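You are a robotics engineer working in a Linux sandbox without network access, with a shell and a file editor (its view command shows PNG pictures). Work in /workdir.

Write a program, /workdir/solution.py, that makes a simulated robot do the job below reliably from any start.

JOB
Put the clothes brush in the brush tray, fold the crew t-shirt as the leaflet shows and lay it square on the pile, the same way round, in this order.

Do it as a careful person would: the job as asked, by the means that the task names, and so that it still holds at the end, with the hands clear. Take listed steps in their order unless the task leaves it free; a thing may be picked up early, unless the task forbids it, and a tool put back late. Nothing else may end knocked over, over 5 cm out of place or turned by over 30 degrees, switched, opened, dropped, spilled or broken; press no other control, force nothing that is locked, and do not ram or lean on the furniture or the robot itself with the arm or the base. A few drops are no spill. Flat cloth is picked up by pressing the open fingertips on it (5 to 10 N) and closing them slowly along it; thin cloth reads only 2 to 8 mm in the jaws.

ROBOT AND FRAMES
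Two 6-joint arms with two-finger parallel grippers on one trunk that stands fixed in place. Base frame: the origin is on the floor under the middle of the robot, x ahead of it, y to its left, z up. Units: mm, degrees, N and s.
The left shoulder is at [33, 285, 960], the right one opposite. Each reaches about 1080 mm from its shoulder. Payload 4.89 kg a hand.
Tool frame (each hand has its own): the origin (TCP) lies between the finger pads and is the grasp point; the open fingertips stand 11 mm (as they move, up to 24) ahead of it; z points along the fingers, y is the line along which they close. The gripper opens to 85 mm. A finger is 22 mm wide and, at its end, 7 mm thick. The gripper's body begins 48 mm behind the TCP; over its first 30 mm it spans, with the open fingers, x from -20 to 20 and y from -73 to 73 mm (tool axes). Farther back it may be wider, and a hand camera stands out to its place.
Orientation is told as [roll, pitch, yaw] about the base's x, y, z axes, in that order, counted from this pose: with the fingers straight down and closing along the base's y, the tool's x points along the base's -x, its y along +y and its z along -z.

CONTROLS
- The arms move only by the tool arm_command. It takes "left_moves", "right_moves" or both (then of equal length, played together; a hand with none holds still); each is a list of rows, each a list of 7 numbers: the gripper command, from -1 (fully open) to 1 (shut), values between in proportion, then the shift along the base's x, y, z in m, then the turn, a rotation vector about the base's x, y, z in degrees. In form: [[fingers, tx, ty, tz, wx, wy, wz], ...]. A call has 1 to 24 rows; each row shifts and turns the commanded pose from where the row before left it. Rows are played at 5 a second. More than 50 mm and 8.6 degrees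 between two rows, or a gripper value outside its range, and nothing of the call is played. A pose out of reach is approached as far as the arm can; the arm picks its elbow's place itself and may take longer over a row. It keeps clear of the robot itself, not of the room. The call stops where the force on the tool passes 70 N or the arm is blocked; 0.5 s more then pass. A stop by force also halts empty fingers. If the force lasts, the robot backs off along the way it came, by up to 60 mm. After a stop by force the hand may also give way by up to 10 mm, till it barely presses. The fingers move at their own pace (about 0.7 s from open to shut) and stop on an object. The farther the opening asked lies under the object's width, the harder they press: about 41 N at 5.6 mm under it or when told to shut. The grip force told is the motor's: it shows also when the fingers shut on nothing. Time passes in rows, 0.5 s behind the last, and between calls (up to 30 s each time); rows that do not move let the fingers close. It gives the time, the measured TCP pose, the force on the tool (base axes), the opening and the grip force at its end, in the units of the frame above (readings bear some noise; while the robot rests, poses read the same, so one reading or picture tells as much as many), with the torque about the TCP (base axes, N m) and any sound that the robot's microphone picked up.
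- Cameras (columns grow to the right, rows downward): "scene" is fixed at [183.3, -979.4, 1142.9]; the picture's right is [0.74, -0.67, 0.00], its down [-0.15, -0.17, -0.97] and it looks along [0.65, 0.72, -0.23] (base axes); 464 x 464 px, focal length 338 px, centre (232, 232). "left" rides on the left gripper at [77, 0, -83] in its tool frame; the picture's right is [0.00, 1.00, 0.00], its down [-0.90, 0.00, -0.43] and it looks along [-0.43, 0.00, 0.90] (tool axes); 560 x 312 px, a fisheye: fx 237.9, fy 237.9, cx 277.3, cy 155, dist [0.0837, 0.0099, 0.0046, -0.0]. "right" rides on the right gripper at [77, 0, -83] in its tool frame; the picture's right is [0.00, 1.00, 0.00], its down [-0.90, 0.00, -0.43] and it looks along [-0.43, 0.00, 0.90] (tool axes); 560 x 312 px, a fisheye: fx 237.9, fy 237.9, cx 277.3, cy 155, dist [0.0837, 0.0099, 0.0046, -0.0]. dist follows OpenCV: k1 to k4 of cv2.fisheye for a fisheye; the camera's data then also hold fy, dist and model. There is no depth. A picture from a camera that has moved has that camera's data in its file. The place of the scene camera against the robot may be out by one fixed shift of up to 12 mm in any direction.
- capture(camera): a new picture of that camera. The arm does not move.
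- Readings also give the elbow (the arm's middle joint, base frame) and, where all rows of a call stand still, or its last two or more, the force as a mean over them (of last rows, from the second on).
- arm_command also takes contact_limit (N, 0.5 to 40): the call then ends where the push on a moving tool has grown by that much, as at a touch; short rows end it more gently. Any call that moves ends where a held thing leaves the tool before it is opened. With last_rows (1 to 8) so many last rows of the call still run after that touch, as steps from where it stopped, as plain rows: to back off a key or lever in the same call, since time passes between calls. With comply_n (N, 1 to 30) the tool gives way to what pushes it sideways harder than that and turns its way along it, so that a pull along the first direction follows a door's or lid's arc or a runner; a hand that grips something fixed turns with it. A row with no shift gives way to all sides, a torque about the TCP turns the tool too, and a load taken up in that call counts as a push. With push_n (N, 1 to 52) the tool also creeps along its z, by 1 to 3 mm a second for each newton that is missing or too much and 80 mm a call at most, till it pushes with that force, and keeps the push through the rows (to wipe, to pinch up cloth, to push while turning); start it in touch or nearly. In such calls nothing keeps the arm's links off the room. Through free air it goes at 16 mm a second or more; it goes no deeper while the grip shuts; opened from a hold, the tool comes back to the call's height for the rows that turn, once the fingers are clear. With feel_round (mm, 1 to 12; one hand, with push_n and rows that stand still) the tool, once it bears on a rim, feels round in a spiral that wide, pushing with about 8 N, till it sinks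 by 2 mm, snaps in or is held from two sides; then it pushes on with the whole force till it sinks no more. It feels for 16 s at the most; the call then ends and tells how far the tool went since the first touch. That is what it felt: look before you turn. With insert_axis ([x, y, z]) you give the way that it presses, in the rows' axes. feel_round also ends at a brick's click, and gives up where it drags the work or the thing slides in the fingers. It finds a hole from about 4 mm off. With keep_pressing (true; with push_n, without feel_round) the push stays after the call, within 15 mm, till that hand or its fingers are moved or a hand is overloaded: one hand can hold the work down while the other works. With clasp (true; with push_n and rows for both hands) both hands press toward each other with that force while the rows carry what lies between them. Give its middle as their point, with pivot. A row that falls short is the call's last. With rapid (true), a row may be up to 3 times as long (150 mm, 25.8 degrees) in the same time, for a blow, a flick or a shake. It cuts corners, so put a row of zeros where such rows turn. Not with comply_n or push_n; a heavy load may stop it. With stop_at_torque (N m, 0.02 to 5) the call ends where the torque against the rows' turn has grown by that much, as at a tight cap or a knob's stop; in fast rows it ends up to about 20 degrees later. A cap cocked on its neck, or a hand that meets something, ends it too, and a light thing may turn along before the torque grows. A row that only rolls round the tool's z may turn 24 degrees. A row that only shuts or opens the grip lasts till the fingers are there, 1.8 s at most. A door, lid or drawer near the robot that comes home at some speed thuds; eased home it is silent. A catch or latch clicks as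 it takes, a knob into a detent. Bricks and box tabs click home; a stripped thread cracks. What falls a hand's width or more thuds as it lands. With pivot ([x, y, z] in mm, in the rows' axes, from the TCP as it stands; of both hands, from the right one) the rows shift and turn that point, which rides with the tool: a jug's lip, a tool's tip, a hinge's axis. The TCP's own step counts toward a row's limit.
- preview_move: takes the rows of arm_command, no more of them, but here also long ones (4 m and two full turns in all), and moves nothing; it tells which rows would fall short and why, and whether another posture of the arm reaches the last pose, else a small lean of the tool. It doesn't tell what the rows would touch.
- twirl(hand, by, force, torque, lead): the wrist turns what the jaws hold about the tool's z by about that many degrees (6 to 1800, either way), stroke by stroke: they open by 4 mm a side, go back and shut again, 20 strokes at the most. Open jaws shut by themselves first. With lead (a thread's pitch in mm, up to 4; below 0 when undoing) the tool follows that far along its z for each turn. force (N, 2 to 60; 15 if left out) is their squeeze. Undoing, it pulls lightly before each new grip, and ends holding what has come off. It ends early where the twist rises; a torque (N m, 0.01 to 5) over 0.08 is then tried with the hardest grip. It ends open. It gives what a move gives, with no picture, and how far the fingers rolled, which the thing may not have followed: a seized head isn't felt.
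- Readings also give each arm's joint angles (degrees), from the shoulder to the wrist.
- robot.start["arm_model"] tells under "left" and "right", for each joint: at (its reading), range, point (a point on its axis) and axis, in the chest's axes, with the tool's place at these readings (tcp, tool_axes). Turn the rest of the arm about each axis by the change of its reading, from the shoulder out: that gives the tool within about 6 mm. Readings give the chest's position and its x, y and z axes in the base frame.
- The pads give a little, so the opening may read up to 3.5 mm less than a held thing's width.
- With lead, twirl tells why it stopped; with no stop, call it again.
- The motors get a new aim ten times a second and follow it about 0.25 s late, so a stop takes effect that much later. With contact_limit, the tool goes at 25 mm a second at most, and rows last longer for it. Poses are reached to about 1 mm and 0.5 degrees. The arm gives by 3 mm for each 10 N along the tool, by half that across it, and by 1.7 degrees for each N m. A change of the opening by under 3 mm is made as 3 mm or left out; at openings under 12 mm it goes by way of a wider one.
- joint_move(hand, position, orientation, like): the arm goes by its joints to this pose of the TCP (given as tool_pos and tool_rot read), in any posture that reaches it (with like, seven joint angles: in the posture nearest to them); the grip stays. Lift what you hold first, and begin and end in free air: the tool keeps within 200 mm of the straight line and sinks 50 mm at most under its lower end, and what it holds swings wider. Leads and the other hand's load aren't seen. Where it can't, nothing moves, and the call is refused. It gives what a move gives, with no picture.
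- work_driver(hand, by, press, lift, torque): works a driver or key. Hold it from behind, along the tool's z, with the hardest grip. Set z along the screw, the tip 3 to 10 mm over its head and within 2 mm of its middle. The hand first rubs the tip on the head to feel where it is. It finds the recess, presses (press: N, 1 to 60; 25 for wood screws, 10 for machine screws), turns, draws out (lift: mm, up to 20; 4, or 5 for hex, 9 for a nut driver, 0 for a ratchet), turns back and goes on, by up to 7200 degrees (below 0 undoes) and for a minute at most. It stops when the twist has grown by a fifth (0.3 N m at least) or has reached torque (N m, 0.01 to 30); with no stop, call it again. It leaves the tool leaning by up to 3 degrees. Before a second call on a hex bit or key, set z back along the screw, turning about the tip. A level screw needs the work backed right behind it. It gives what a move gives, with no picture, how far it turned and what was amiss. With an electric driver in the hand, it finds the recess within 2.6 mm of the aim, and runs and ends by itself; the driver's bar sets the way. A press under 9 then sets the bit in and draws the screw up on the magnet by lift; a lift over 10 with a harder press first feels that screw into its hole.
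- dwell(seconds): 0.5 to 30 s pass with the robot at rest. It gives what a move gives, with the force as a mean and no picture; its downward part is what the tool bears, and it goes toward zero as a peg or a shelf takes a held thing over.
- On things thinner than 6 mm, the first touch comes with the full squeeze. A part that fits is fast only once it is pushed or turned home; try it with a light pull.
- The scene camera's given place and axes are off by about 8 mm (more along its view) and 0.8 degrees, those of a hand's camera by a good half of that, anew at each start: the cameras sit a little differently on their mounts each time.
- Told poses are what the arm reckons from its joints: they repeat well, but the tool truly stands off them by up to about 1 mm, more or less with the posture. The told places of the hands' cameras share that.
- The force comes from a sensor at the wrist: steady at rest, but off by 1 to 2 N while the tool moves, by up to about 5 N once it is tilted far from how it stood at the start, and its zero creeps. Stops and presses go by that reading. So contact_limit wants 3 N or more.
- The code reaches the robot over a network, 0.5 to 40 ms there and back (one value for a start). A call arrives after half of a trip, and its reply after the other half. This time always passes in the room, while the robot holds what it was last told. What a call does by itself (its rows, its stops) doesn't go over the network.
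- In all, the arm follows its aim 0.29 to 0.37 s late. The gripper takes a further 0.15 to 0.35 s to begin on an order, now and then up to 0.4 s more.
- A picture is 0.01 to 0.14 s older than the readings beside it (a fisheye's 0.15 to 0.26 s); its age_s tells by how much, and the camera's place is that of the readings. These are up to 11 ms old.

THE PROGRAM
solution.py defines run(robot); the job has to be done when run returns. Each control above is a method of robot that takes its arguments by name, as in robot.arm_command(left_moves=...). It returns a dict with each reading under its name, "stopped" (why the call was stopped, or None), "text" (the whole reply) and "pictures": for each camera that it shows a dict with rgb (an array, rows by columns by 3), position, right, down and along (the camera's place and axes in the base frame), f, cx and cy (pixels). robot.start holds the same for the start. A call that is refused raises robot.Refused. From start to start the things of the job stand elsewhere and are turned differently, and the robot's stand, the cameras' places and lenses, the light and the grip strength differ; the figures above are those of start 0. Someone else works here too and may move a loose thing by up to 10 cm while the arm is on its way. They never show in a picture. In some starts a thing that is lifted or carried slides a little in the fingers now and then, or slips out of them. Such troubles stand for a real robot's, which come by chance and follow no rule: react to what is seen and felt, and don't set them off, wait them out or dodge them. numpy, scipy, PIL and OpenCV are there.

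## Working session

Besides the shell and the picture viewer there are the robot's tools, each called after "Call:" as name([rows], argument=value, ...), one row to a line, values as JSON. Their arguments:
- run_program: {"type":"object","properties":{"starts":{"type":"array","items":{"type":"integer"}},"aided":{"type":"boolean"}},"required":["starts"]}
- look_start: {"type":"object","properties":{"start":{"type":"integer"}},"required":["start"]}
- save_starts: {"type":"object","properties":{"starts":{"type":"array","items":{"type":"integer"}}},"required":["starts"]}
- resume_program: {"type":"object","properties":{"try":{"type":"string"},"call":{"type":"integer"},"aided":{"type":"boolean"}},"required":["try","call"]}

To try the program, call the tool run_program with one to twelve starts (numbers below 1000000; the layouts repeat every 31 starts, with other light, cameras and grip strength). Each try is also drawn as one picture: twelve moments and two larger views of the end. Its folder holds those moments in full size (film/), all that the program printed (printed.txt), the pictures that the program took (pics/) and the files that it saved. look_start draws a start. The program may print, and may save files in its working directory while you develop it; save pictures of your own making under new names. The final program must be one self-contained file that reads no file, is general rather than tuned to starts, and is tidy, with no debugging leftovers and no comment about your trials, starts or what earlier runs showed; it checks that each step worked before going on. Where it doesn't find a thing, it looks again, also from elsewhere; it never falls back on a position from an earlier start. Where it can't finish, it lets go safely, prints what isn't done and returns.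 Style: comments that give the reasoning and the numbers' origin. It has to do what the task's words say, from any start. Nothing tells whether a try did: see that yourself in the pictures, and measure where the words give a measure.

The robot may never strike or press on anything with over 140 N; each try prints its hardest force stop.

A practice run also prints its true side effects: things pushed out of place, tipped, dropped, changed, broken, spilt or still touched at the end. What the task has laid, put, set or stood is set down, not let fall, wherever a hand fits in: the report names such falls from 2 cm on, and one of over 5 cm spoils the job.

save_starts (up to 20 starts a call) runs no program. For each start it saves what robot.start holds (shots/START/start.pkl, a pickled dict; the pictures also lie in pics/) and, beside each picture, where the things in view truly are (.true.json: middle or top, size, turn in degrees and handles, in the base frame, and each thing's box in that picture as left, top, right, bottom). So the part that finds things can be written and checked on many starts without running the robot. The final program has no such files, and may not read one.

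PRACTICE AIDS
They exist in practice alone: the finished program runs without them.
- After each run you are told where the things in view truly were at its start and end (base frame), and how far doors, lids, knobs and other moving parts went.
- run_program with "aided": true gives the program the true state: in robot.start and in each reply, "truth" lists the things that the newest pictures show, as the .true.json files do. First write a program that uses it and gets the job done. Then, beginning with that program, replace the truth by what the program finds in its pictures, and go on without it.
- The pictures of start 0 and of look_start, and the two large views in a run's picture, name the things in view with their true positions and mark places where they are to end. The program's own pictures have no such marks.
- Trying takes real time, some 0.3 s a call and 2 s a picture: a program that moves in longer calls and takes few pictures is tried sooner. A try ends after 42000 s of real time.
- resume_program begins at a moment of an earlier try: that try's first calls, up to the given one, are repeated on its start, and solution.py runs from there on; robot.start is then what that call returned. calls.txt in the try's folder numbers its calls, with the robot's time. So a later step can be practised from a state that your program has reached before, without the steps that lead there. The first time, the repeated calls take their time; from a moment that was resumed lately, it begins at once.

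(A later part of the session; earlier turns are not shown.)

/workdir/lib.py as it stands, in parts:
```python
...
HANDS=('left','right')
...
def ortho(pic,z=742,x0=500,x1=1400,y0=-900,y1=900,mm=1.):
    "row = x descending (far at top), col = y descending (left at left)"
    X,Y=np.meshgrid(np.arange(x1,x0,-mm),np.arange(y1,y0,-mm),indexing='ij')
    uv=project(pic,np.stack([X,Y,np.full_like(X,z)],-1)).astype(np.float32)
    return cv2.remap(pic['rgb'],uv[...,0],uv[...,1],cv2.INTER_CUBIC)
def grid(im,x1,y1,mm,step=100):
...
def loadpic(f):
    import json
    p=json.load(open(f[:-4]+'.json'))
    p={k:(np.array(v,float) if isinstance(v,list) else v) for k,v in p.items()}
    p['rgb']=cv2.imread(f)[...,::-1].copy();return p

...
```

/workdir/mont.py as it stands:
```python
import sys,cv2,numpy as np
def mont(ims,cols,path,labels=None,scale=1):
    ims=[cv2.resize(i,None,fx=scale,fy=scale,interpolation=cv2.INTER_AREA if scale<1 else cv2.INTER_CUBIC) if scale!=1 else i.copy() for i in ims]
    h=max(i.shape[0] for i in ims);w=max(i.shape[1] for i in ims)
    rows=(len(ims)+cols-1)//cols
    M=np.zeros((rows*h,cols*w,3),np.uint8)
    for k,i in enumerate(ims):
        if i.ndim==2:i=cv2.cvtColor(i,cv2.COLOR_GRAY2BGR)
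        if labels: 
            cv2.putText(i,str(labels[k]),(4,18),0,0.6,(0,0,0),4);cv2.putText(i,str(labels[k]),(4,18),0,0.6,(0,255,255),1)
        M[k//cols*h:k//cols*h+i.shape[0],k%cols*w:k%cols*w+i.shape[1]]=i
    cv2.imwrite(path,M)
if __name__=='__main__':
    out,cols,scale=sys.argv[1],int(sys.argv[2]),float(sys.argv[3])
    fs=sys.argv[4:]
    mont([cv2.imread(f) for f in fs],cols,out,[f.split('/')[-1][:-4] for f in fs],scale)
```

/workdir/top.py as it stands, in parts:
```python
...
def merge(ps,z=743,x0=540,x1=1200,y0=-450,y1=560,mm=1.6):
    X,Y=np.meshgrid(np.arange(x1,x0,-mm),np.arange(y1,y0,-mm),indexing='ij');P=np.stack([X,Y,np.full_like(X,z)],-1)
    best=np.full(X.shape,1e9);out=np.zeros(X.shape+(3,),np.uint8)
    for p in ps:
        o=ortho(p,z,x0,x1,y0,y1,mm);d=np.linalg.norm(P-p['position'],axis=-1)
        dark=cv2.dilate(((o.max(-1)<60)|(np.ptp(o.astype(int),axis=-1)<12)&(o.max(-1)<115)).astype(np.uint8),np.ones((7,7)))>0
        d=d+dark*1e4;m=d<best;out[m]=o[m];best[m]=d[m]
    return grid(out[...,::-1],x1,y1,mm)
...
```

View /workdir/v/a.png

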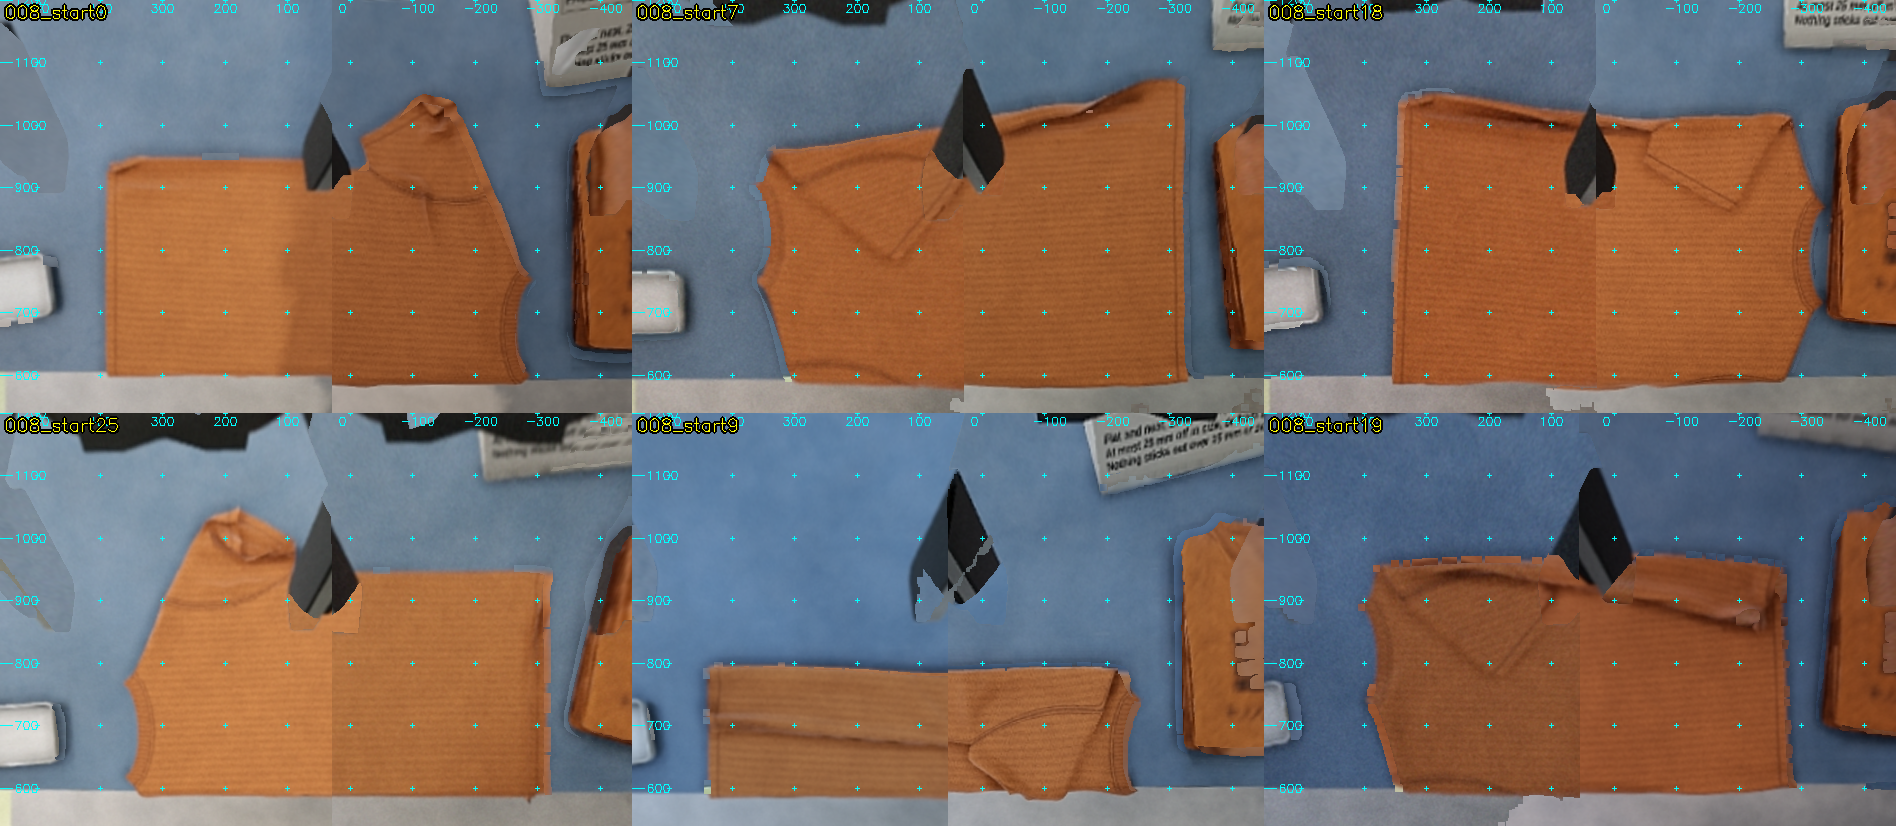

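View /workdir/v/b.png

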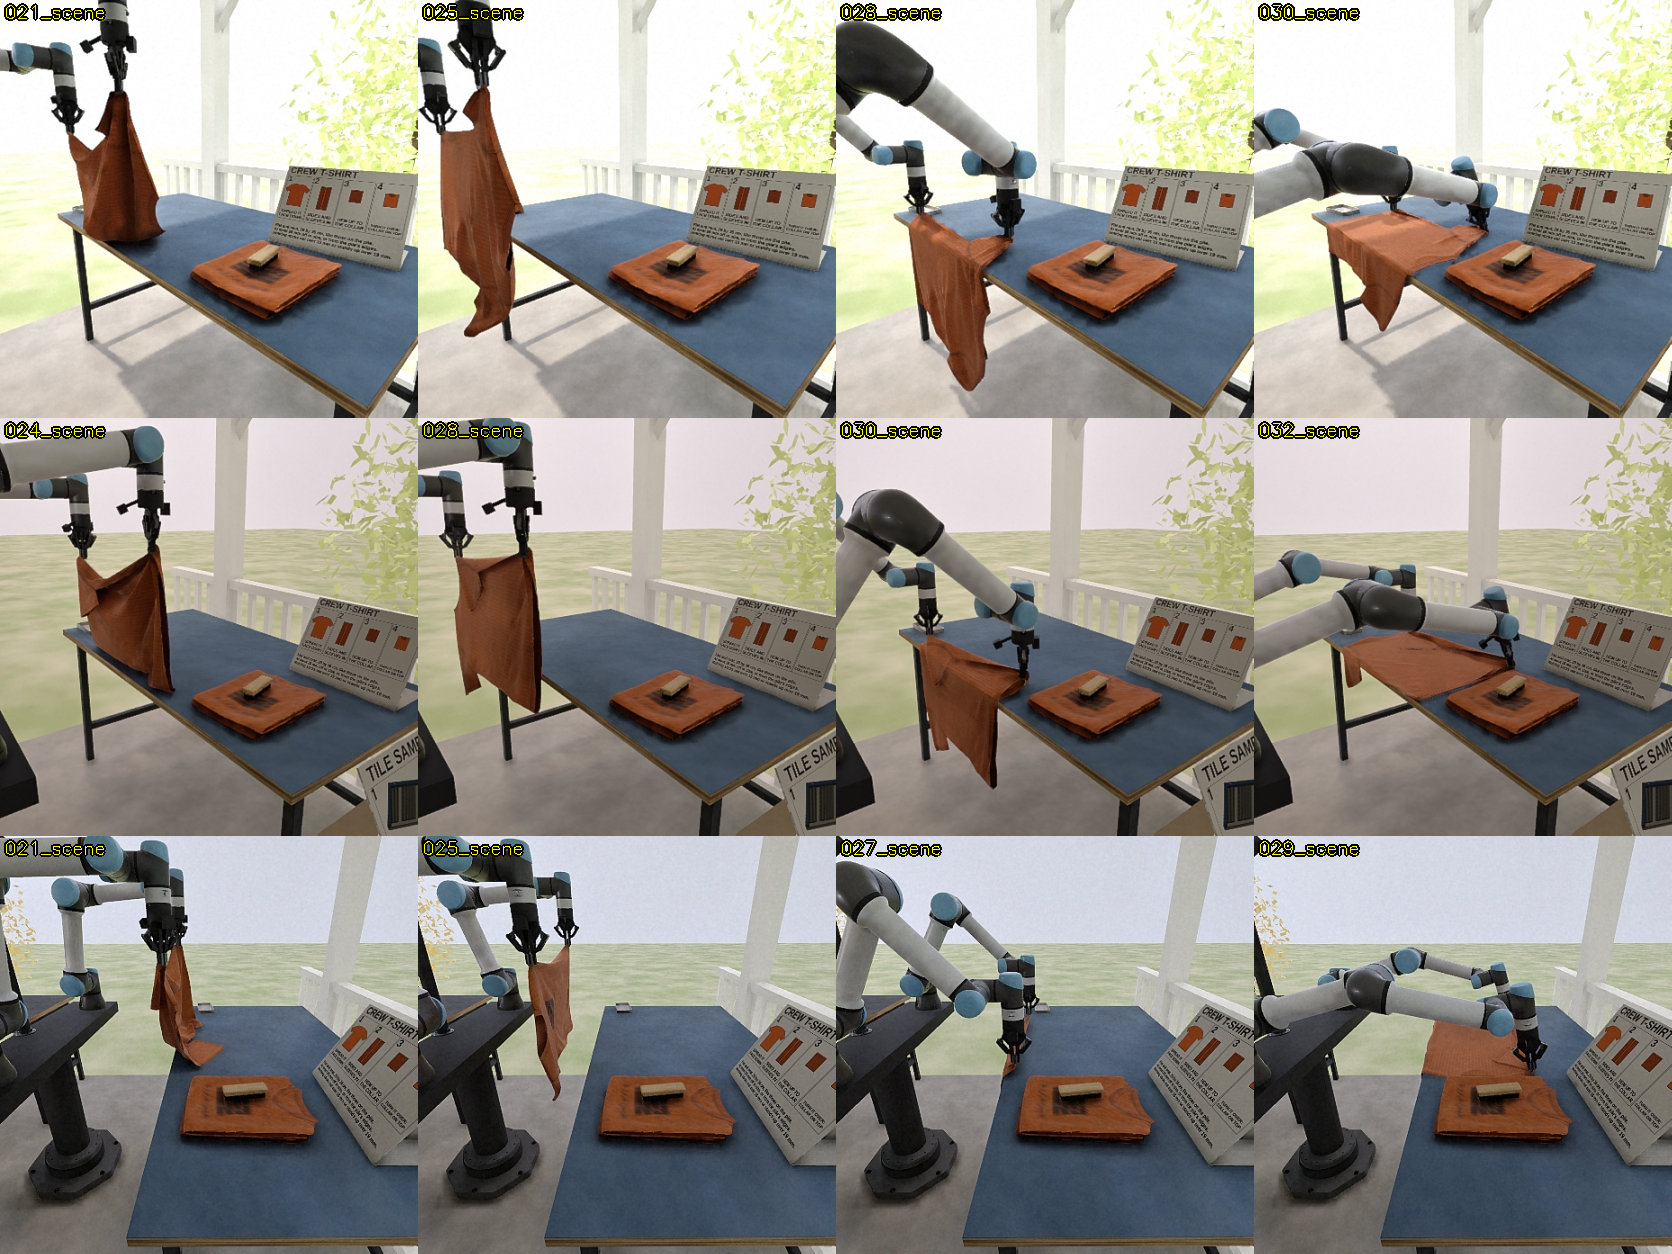

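```bash
cd /workdir
python3 - <<'E'
from lib import *
from mont import mont
import glob
ims=[]
p=loadpic(sorted(glob.glob('runs/008_start18/pics/*_right.png'))[-1]);ims.append(grid(ortho(p,742,560,1100,-380,100,.8)[...,::-1],1100,100,.8,50))
p=loadpic(sorted(glob.glob('runs/008_start0/pics/*_right.png'))[-1]);ims.append(grid(ortho(p,742,560,1100,-380,100,.8)[...,::-1],1100,100,.8,50))
p=loadpic('runs/004_start0/pics/007_right.png');ims.append(grid(ortho(p,779,560,1100,-730,-250,.8)[...,::-1],1100,-250,.8,50))
mont(ims,3,'v/a.png')
E
```

```text
(no output)
```

View /workdir/v/a.png

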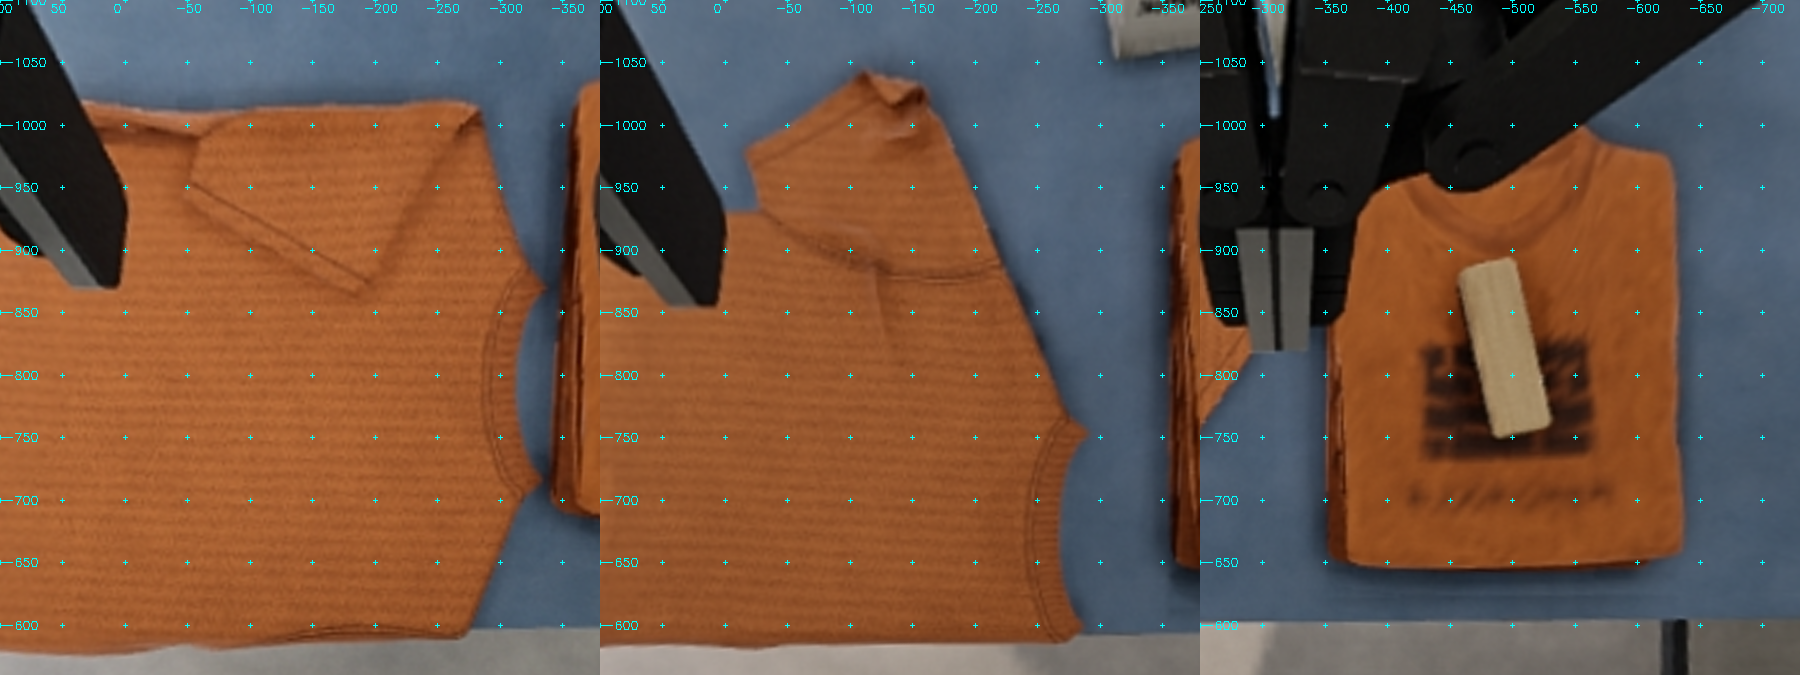

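```bash
cd /workdir; ls; cat lib.py; cat main.py; cat mock.py; ls runs
```

```text
lib.py
main.py
mock.py
mont.py
pics
runs
shots
solution.py
start0
top.py
v
import math, time, pickle
import numpy as np, cv2
from scipy.spatial.transform import Rotation as Rot
R0=np.diag([-1.,1.,-1.])
HANDS=('left','right')
def rpy(r=0,p=0,y=0): return Rot.from_euler('xyz',[r,p,y],degrees=True).as_matrix()@R0
def to_rpy(R): return Rot.from_matrix(R@R0).as_euler('xyz',degrees=True)
def project(pic,P):
    d=np.asarray(P,float)-pic['position']
    x,y,z=d@pic['right'],d@pic['down'],d@pic['along']
    if pic.get('model')=='fisheye':
        r=np.hypot(x,y);th=np.arctan2(r,z);k=pic['dist'];t2=th*th
        s=th*(1+t2*(k[0]+t2*(k[1]+t2*(k[2]+t2*k[3]))))/np.maximum(r,1e-9)
        return np.stack([pic['cx']+pic['f']*x*s,pic['cy']+pic['fy']*y*s],-1)
    z=np.where(z>1,z,1e-3)
    return np.stack([pic['cx']+pic['f']*x/z,pic['cy']+pic['f']*y/z],-1)
def ray(pic,uv):
    uv=np.asarray(uv,float)
    x=(uv[...,0]-pic['cx'])/pic['f'];y=(uv[...,1]-pic['cy'])/pic.get('fy',pic['f'])
    if pic.get('model')=='fisheye':
        rd=np.hypot(x,y);k=pic['dist'];th=rd.copy()
        for _ in range(12):
            t2=th*th;th=rd/(1+t2*(k[0]+t2*(k[1]+t2*(k[2]+t2*k[3]))))
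        s=np.sin(th)/np.maximum(rd,1e-9);x,y,z=x*s,y*s,np.cos(th)
    else: z=np.ones_like(x)
    d=x[...,None]*pic['right']+y[...,None]*pic['down']+z[...,None]*pic['along']
    return d/np.linalg.norm(d,axis=-1,keepdims=True)
def onplane(pic,uv,z):
    d=ray(pic,uv);return pic['position']+d*((z-pic['position'][2])/d[...,2])[...,None]
def ortho(pic,z=742,x0=500,x1=1400,y0=-900,y1=900,mm=1.):
    "row = x descending (far at top), col = y descending (left at left)"
    X,Y=np.meshgrid(np.arange(x1,x0,-mm),np.arange(y1,y0,-mm),indexing='ij')
    uv=project(pic,np.stack([X,Y,np.full_like(X,z)],-1)).astype(np.float32)
    return cv2.remap(pic['rgb'],uv[...,0],uv[...,1],cv2.INTER_CUBIC)
def grid(im,x1,y1,mm,step=100):
    im=im.copy();h,w=im.shape[:2]
    for x in range(int(x1//step*step),int(x1-h*mm),-step):
        r=int((x1-x)/mm);cv2.line(im,(0,r),(12,r),(255,255,0),1);cv2.putText(im,str(x),(14,r+4),0,0.4,(255,255,0),1)
        for y in range(int(y1//step*step),int(y1-w*mm),-step):
            cv2.drawMarker(im,(int((y1-y)/mm),r),(255,255,0),cv2.MARKER_CROSS,5,1)
    for y in range(int(y1//step*step),int(y1-w*mm),-step):
        c=int((y1-y)/mm);cv2.putText(im,str(y),(c-12,12),0,0.4,(255,255,0),1)
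    return im
def loadpic(f):
    import json
    p=json.load(open(f[:-4]+'.json'))
    p={k:(np.array(v,float) if isinstance(v,list) else v) for k,v in p.items()}
    p['rgb']=cv2.imread(f)[...,::-1].copy();return p

BASE={'left':np.array([60.,420,960]),'right':np.array([60.,-420,960])}
def stretch(h,p,R):
    "shoulder to wrist-1 distance (817 at most)"
    w=np.asarray(p,float)-242*R[:,2]-BASE[h];r=np.hypot(w[0],w[1])
    a=math.atan2(w[1],w[0])+(1 if h=='left' else -1)*math.asin(134/r)
    n=np.array([-math.sin(a),math.cos(a),0]);k=np.cross(R[:,2],n);k/=np.linalg.norm(k)
    v=w-n*(w@n)-100*k
    return np.linalg.norm(v)
def tool(yaw=0,tilt=0,toward=0):
    "fingers down, closing along y turned by yaw; then the tips are swung by tilt toward the heading"
    t=math.radians(toward)
    return Rot.from_rotvec(np.array([math.sin(t),-math.cos(t),0])*tilt,degrees=True).as_matrix()@rpy(0,0,yaw)
def G(gap): return float(np.clip(1-2*gap/85,-1,1))
class Bot:
    def __init__(s,robot):
        s.r=robot;s.last=robot.start;s.g={h:(-1. if s.last[h+'_finger_gap']>60 else 1. if s.last[h+'_gripper_force']>10 else G(s.last[h+'_finger_gap'])) for h in HANDS};s.t0=time.time()
    def pos(s,h): return np.array(s.last[h+'_tool_pos'],float)
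    def rot(s,h): return rpy(*s.last[h+'_tool_rot'])
    def force(s,h): return np.array(s.last[h+'_ft_force'],float)
    def cmd(s,**k):
        s.last=s.r.arm_command(**k)
        if 'out of reach' in s.last['text']: print([l for l in s.last['text'].split('\n') if 'out of reach' in l])
        return s.last
    def rep(s,m=''):
        l=s.last
        print(f"{m} t={l['t']} real={time.time()-s.t0:.0f} {time.strftime('%H:%M:%S')}",*[f"{h[0]}:{l[h+'_tool_pos']} F{l[h+'_ft_force']} gap {l[h+'_finger_gap']}/{l[h+'_gripper_force']}" for h in HANDS],l['stopped'] or '',flush=True)
    def snap(s,*cams):
        for c in cams or ('scene',):
            r=s.r.capture(camera=c)
        for t in r.get('truth',[]) if isinstance(r.get('truth'),list) else r.get('truth',{}).get('things',[]):
            if 'own_corners' in t: print('   truth',t['own_corners'],t['neck'],t['lies_open'],t['top_z'])
        return r['pictures'][c]
    def path(s,ways,step=45,turn=8,**kw):
        "ways: list of dict hand->(p,R,g) (any may be None); optional key step"
        hs=[h for h in HANDS if any(h in w for w in ways)]
        cur={h:(s.pos(h),s.rot(h)) for h in hs};rows={h:[] for h in hs}
        for w in ways:
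            n=w.get('n',1);D={}
            for h in hs:
                p,R,g=w.get(h,(None,None,None))
                p=cur[h][0] if p is None else np.array(p,float);R=cur[h][1] if R is None else R
                dp=p-cur[h][0];dr=Rot.from_matrix(R@cur[h][1].T).as_rotvec(degrees=True)
                n=max(n,math.ceil(np.linalg.norm(dp)/w.get('step',step)),math.ceil(np.linalg.norm(dr)/turn));D[h]=(dp,dr);cur[h]=(p,R)
                if g is not None: s.g[h]=g
            for h,(dp,dr) in D.items(): rows[h]+=[[s.g[h],*(dp/n/1000),*(dr/n)]]*n
        N=len(rows[hs[0]])
        M=kw.pop('most',14)
        for i in range(0,N,M):
            s.cmd(**{h+'_moves':rows[h][i:i+M] for h in hs},**kw)
            if s.last['stopped']: break
        return s.last
    def go(s,step=45,n=1,contact_limit=None,**t):
        return s.path([dict(t,n=n)],step,**({'contact_limit':contact_limit} if contact_limit else {}))
    def shut(s,hs,n=1):
        for h in hs: s.g[h]=1.
        s.cmd(**{h+'_moves':[[1,0,0,0,0,0,0]]*n for h in hs})
def things(r):
    t=r['truth'];t=t if isinstance(t,list) else t['things']
    return {x['name']:x for x in t}
def variant():
    import os,re
    return int(re.findall(r'start(\d+)',os.getcwd())[-1])

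def A(*v): return np.array(v,float)
def lean(h,p,yaw=0,most=795):
    d=np.asarray(p)[:2]-BASE[h][:2];hd=math.degrees(math.atan2(d[1],d[0]))+(8 if h=='left' else -8)
    for t in range(0,66,3):
        R=tool(yaw,t,hd)
        if stretch(h,p,R)<most: break
    return R
def run(robot):
    b=Bot(robot);T=things(robot.start)
    V={0:1,7:2,18:3,25:4,4:5,9:6,19:7,20:8}[variant()%31];print('variant',V)
    o=A(*T['orange crew t-shirt']['centre'])-A(845,15,749);dy=o[1]
    t=T['brush tray'];c=np.array(t['centre'][:2]);a=math.radians(t['yaw']);v=np.array([-math.sin(a),math.cos(a)]);w=c+v*88
    b.go(left=([*w,820],tool(t['yaw']),G(28)),right=([700,-300,950],tool(0),G(40)))
    b.go(left=([*w,773],None,None),step=25)
    b.shut(['left'])
    b.go(left=([w[0],650+dy,775],None,None),step=45)
    b.go(left=(None,None,G(28)))
    b.go(left=([w[0],650+dy,860],None,G(40)))
    hemA=(A(757,68,777),tool(0));hemB=(A(935,-85,789),tool(0,25,20))
    tipR=(A(868,-290,763),tool(0));tipL=(A(832,352,763),tool(0))
    shL=(A(1000,205,763),tool(0,20,0));shR=(A(955,-165,763.5),tool(0,20,0))
    # left, right, span, left y, extra reach of left / right, yaws
    L,R,D,yr0,el,er,yl,yr={1:(hemA,tipR,520,-150,0,110,90,-90),2:(shL,hemB,630,-290,0,70,60,-30),3:(hemA,shR,590,-270,20,0,90,-90),
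       4:(tipL,hemB,520,-290,110,0,90,-30),5:(tipL,tipR,740,-330,0,0,0,0),6:(hemA,tipR,520,-150,0,110,90,-90),7:(shL,hemB,630,-290,0,70,60,-30),
       8:(shL,shR,350,-150,0,0,0,0)}[V]
    L=(L[0]+o,L[1]);R=(R[0]+o,R[1]);yr0+=dy
    up=A(0,0,50)
    b.go(left=(L[0]+up+A(0,60,20),L[1],None),right=(R[0]+up+A(0,0,20),R[1],None))
    if R[0][2]>780:
        b.go(right=(R[0],None,None),step=30);b.shut(['right']);b.rep('R')
        b.go(right=(R[0]+A(-60,-40,70),None,None),left=(L[0]+up/2,None,None));b.go(left=(L[0],None,None),step=12);b.rep('down');b.shut(['left'])
    else:
        b.go(left=(L[0]+up,None,None),right=(R[0]+up/2,None,None))
        b.go(left=(L[0],None,None),right=(R[0],None,None),n=2);b.rep('down')
        b.shut(HANDS)
    b.rep('shut');b.snap('left','right')
    k=0 if V in(5,8) else 1
    b.go(left=(L[0]+A(-60,40*k,170),None,None),right=(R[0]+A(-80,-60*k,190),None,None));b.rep('lift')
    b.snap('left','right','scene')
    b.go(left=([600,yr0+D-60,1150+el],tool(yl/2),None),right=([600,yr0+20,1150+er],tool(yr/2),None));b.rep('up');b.snap('scene')
    b.go(left=([450,yr0+D,1150+el],tool(yl),None),right=([450,yr0,1150+er],tool(yr),None),step=30);b.rep('hang');b.snap('left','right','scene')
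    b.path([dict(left=([510+el*.3,yr0+D,800+el],None,None),right=([510+er*.3,yr0,800+er],None,None)),
            dict(left=([640+el,yr0+D,805],None,None),right=([640+er,yr0,805],None,None))]);b.rep('edge');b.snap('scene')
    X=(1020 if V!=8 else 1000)-max(el,er)
    pl,pr=A(X+el,yr0+D,775),A(X+er,yr0,775)
    b.go(left=(pl,lean('left',pl,yl),None),right=(pr,lean('right',pr,yr),None),step=35);b.rep('far');b.snap('scene')
    if V==6:   # straight into the first side fold
        b.path([dict(left=(pl+A(-60,0,70),None,None),right=(pr+A(-130,0,170),tool(yr),None)),dict(left=(pl+A(-170,0,10),tool(yl,-20),None),right=(pr+A(-420,0,10),tool(yr,-20),None))],step=35);b.rep('fold');b.snap('scene')
    if V==7:
        b.path([dict(right=(pr+A(-80,0,60),tool(yr),None)),dict(right=(pr+A(-160,0,10),tool(yr,-20),None))],step=30);b.rep('fold');b.snap('scene')
    b.go(left=(b.pos('left')+A(0,0,3),None,G(45)),right=(b.pos('right')+A(0,0,3),None,G(45)));b.rep('open')
    b.go(left=(b.pos('left')+A(-10,10,90),None,None),right=(b.pos('right')+A(-10,-10,90),None,None));b.rep('let go')
    b.go(left=([740,260+dy,1130],tool(0,-15),-1),right=([740,-200,1130],tool(0,-15),-1));b.rep('look')
    b.snap('left','right','scene')
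import sys,os,pickle,json,runpy,numpy as np
from lib import *
class Refused(Exception):pass
class M:
    Refused=Refused
    def __init__(s,n):
        s.start=pickle.load(open(f'/workdir/shots/{n%31}/start.pkl','rb'));T={}
        for c in('scene','left','right'):
            for t in json.load(open(f'/workdir/shots/{n%31}/pics/000_{c}.true.json'))['things']:T[t['name']]=t
        s.start['truth']=list(T.values());s.l=dict(s.start);s.l['text']=''
    def capture(s,camera): return dict(s.l,pictures={camera:s.start['pictures'][camera]})
    def dwell(s,seconds): s.l['t']+=seconds;return dict(s.l)
    def arm_command(s,**k):
        n=0
        for h in HANDS:
            rows=k.get(h+'_moves')
            if rows is None: continue
            assert 1<=len(rows)<=24 and n in(0,len(rows));n=len(rows)
            p=np.array(s.l[h+'_tool_pos'],float);R=rpy(*s.l[h+'_tool_rot']);m=3 if k.get('rapid') else 1
            for r in rows:
                r=np.array(r,float);assert r.shape==(7,) and abs(r[0])<=1 and np.linalg.norm(r[1:4])<=.05*m and np.linalg.norm(r[4:])<=8.6*m,r
                p=p+r[1:4]*1000;R=Rot.from_rotvec(r[4:],degrees=True).as_matrix()@R
                if stretch(h,p,R)>812: print('!!REACH',h,p.round(),round(stretch(h,p,R)))
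            s.l[h+'_tool_pos']=p.round(1).tolist();s.l[h+'_tool_rot']=to_rpy(R).round(1).tolist();s.l[h+'_finger_gap']=max(2.3,round((1-r[0])*42.5,1))
        s.l['t']=round(s.l['t']+n*.2+.5,1);return dict(s.l)
for n in map(int,sys.argv[1:]):
    d=f'/tmp/mock/x_start{n}';os.makedirs(d,exist_ok=True);os.chdir(d);print('== start',n)
    runpy.run_path('/workdir/solution.py')['run'](M(n))
002_start1
004_start0
005_start0
006_start31
007_start0
007_start18
007_start7
008_start0
008_start18
008_start19
008_start20
008_start25
008_start4
008_start7
008_start9
```

```bash
cd /workdir; cat top.py; cat mont.py; ls v | head -80; ls runs/008_start7/pics runs/008_start19/pics; cat runs/008_start19/printed.txt | cut -c1-260; cat shots/0/pics/000_scene.true.json
```

```text
import sys,glob
from lib import *
from mont import mont
def merge(ps,z=743,x0=540,x1=1200,y0=-450,y1=560,mm=1.6):
    X,Y=np.meshgrid(np.arange(x1,x0,-mm),np.arange(y1,y0,-mm),indexing='ij');P=np.stack([X,Y,np.full_like(X,z)],-1)
    best=np.full(X.shape,1e9);out=np.zeros(X.shape+(3,),np.uint8)
    for p in ps:
        o=ortho(p,z,x0,x1,y0,y1,mm);d=np.linalg.norm(P-p['position'],axis=-1)
        dark=cv2.dilate(((o.max(-1)<60)|(np.ptp(o.astype(int),axis=-1)<12)&(o.max(-1)<115)).astype(np.uint8),np.ones((7,7)))>0
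        d=d+dark*1e4;m=d<best;out[m]=o[m];best[m]=d[m]
    return grid(out[...,::-1],x1,y1,mm)
if __name__=='__main__':
    ims=[]
    for r in sys.argv[2:]:
        ims.append(merge([loadpic(sorted(glob.glob(f'{r}/pics/*_{h}.png'))[-1]) for h in HANDS]))
    mont(ims,3,sys.argv[1],[r.split('/')[-1] for r in sys.argv[2:]])
import sys,cv2,numpy as np
def mont(ims,cols,path,labels=None,scale=1):
    ims=[cv2.resize(i,None,fx=scale,fy=scale,interpolation=cv2.INTER_AREA if scale<1 else cv2.INTER_CUBIC) if scale!=1 else i.copy() for i in ims]
    h=max(i.shape[0] for i in ims);w=max(i.shape[1] for i in ims)
    rows=(len(ims)+cols-1)//cols
    M=np.zeros((rows*h,cols*w,3),np.uint8)
    for k,i in enumerate(ims):
        if i.ndim==2:i=cv2.cvtColor(i,cv2.COLOR_GRAY2BGR)
        if labels: 
            cv2.putText(i,str(labels[k]),(4,18),0,0.6,(0,0,0),4);cv2.putText(i,str(labels[k]),(4,18),0,0.6,(0,255,255),1)
        M[k//cols*h:k//cols*h+i.shape[0],k%cols*w:k%cols*w+i.shape[1]]=i
    cv2.imwrite(path,M)
if __name__=='__main__':
    out,cols,scale=sys.argv[1],int(sys.argv[2]),float(sys.argv[3])
    fs=sys.argv[4:]
    mont([cv2.imread(f) for f in fs],cols,out,[f.split('/')[-1][:-4] for f in fs],scale)
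a.png
b.png
leaf.png
left0.png
left12.png
left24.png
right0.png
right12.png
right24.png
scene0.png
scene12.png
scene24.png
runs/008_start19/pics:
000_left.json
000_left.png
000_right.json
000_right.png
000_scene.json
000_scene.png
017_left.json
017_left.png
018_right.json
018_right.png
020_left.json
020_left.png
021_right.json
021_right.png
022_scene.json
022_scene.png
024_scene.json
024_scene.png
026_left.json
026_left.png
027_right.json
027_right.png
028_scene.json
028_scene.png
030_scene.json
030_scene.png
032_scene.json
032_scene.png
034_scene.json
034_scene.png
039_left.json
039_left.png
040_right.json
040_right.png
041_scene.json
041_scene.png

runs/008_start7/pics:
000_left.json
000_left.png
000_right.json
000_right.png
000_scene.json
000_scene.png
017_left.json
017_left.png
018_right.json
018_right.png
020_left.json
020_left.png
021_right.json
021_right.png
022_scene.json
022_scene.png
024_scene.json
024_scene.png
026_left.json
026_left.png
027_right.json
027_right.png
028_scene.json
028_scene.png
030_scene.json
030_scene.png
032_scene.json
032_scene.png
037_left.json
037_left.png
038_right.json
038_right.png
039_scene.json
039_scene.png
variant 7
R t=16.2 real=175 00:05:50 l:[999.8, 315.6, 833.6] F[-1.1, -0.3, -0.5] gap 40.0/0.0 r:[934.9, -35.1, 788.9] F[0.9, 0.5, 1.8] gap 2.3/42.7 
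down t=19.7 real=401 00:09:37 l:[1000.3, 255.7, 766.5] F[-0.4, -0.7, 5.0] gap 40.0/0.7 r:[875.5, -74.2, 859.8] F[0.5, 0.4, 0.9] gap 2.3/42.5 
shut t=25.4 real=711 00:14:46 l:[1000.6, 254.6, 768.1] F[-2.2, -2.1, 7.2] gap 3.6/8.8 r:[875.3, -74.1, 859.9] F[0.3, 0.2, 1.0] gap 2.3/42.3 
   truth [[867.0, -72.0, 844.0], [771.0, 134.0, 765.0], [904.0, -242.0, 741.0], [842.0, 417.0, 741.0]] [1029.0, 124.0, 742.0] 0.49 871.0
lift t=28.1 real=820 00:16:36 l:[940.0, 294.8, 926.9] F[-1.3, -0.7, -0.6] gap 3.2/6.9 r:[854.6, -95.2, 978.4] F[0.4, 0.8, 1.2] gap 2.3/43.0 
   truth [[846.0, -93.0, 962.0], [763.0, 153.0, 779.0], [993.0, -159.0, 741.0], [845.0, 381.0, 741.0]] [1002.0, 210.0, 812.0] 0.4 988.0
up t=31.0 real=932 00:18:27 l:[599.5, 329.8, 1150.3] F[-0.4, -0.2, -0.7] gap 3.2/6.6 r:[599.0, -220.6, 1220.7] F[0.1, 1.1, -0.6] gap 2.3/42.7 
   truth [[585.0, -217.0, 1209.0], [636.0, -243.0, 742.0], [756.0, 279.0, 741.0], [567.0, 243.0, 926.0]] [611.0, 358.0, 992.0] 0.22 1224.0
hang t=33.1 real=999 00:19:35 l:[449.9, 390.1, 1150.2] F[0.1, -1.4, -1.0] gap 3.2/6.0 r:[450.7, -239.4, 1219.8] F[0.1, 1.9, 0.0] gap 2.3/42.6 
   truth [[438.0, -233.0, 1208.0], [455.0, -259.0, 735.0], [397.0, 274.0, 627.0], [420.0, 232.0, 960.0]] [422.0, 396.0, 989.0] 0.14 1223.0
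edge t=36.5 real=1100 00:21:15 l:[639.9, 390.3, 804.6] F[-0.7, -1.1, -0.9] gap 3.2/7.2 r:[709.4, -240.1, 805.0] F[-0.4, 2.1, 0.1] gap 2.3/42.4 
   truth [[697.0, -233.0, 793.0], [580.0, -266.0, 419.0], [592.0, 274.0, 295.0], [573.0, 227.0, 631.0]] [593.0, 396.0, 662.0] 0.2 807.0
far t=39.2 real=1197 00:22:53 l:[950.9, 390.2, 775.1] F[-0.5, -1.1, -0.4] gap 3.2/6.2 r:[1020.7, -241.1, 776.0] F[0.2, 1.7, 1.2] gap 2.3/42.8 
   truth [[1013.0, -234.0, 761.0], [600.0, -280.0, 755.0], [579.0, 257.0, 608.0], [790.0, 213.0, 745.0]] [822.0, 390.0, 744.0] 0.77 783.0
fold t=41.5 real=1423 00:26:39 l:[950.9, 390.2, 775.1] F[-0.8, -0.5, -0.6] gap 3.2/6.8 r:[859.4, -239.5, 785.1] F[0.2, 1.4, 0.3] gap 2.3/43.0 
   truth [[843.0, -233.0, 778.0], [600.0, -280.0, 755.0], [573.0, 258.0, 608.0], [790.0, 214.0, 745.0]] [822.0, 390.0, 744.0] 0.69 783.0
open t=43.1 real=1522 00:28:17 l:[950.8, 389.8, 778.1] F[-0.1, 0.0, -0.6] gap 44.8/0.1 r:[859.3, -239.8, 788.0] F[-0.7, 0.8, -0.4] gap 44.8/0.1 
let go t=44.3 real=1591 00:29:27 l:[941.0, 400.0, 868.2] F[-0.1, -0.3, -1.1] gap 44.8/0.1 r:[849.7, -249.4, 877.1] F[-0.7, 1.3, -0.1] gap 44.8/0.0 
look t=46.8 real=1632 00:30:07 l:[739.6, 310.1, 1130.0] F[0.7, 0.5, -0.6] gap 84.8/0.1 r:[739.7, -200.2, 1130.7] F[0.0, 0.7, -0.1] gap 84.8/0.2 
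   truth [[839.0, -230.0, 759.0], [600.0, -280.0, 755.0], [574.0, 258.0, 608.0], [790.0, 213.0, 745.0]] [820.0, 388.0, 742.0] 0.7 781.0
{"time_s": 0.0, "things": [{"name": "clothes brush", "centre": [821.0, -484.0, 796.0], "size": [42.0, 130.0, 33.0], "yaw": -78.0, "tilt": 0, "foot_top_z": [779.0, 812.0], "box": [275, 272, 312, 302]}, {"name": "crew tray", "top": [726.0, 347.0, 744.0], "size": [89.0, 174.0], "yaw": 8.0}, {"name": "orange crew t-shirt", "centre": [845.0, 15.0, 749.0], "corners": [[871.0, -317.0, 742.0], [1051.0, 138.0, 742.0], [805.0, 370.0, 742.0], [650.0, -110.0, 742.0]], "top_z": 811.0, "own_corners": [[927.0, -86.0, 775.0], [772.0, 81.0, 765.0], [892.0, -300.0, 741.0], [832.0, 367.0, 741.0]], "lies_open": 0.5, "neck": [1032.0, 58.0, 742.0], "box": [136, 236, 260, 285]}, {"name": "brush tray", "centre": [726.0, 347.0, 751.0], "size": [95.0, 180.0, 22.0], "yaw": 8.0, "tilt": 0, "foot_top_z": [740.0, 762.0], "box": [97, 235, 140, 251]}]}
```

View /workdir/start0/pics/000_scene.png

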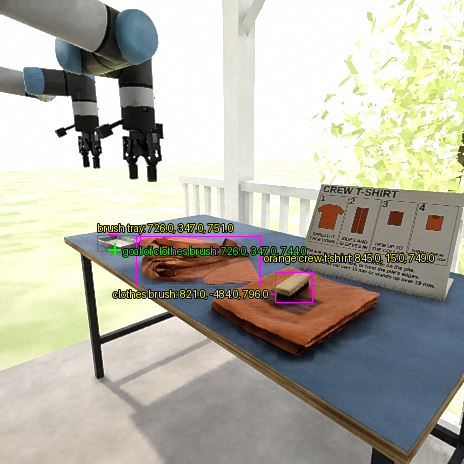

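```bash
cd /workdir; python top.py v/a.png runs/008_start7 runs/008_start19 runs/008_start9; python - <<'E'
from lib import *
from top import merge
import cv2
im=merge([loadpic(f'shots/0/pics/000_{h}.png') for h in HANDS],z=745,x0=540,x1=1200,y0=-750,y1=560,mm=1.1)
cv2.imwrite('v/b.png',im)
E
```

```text
(no output)
```

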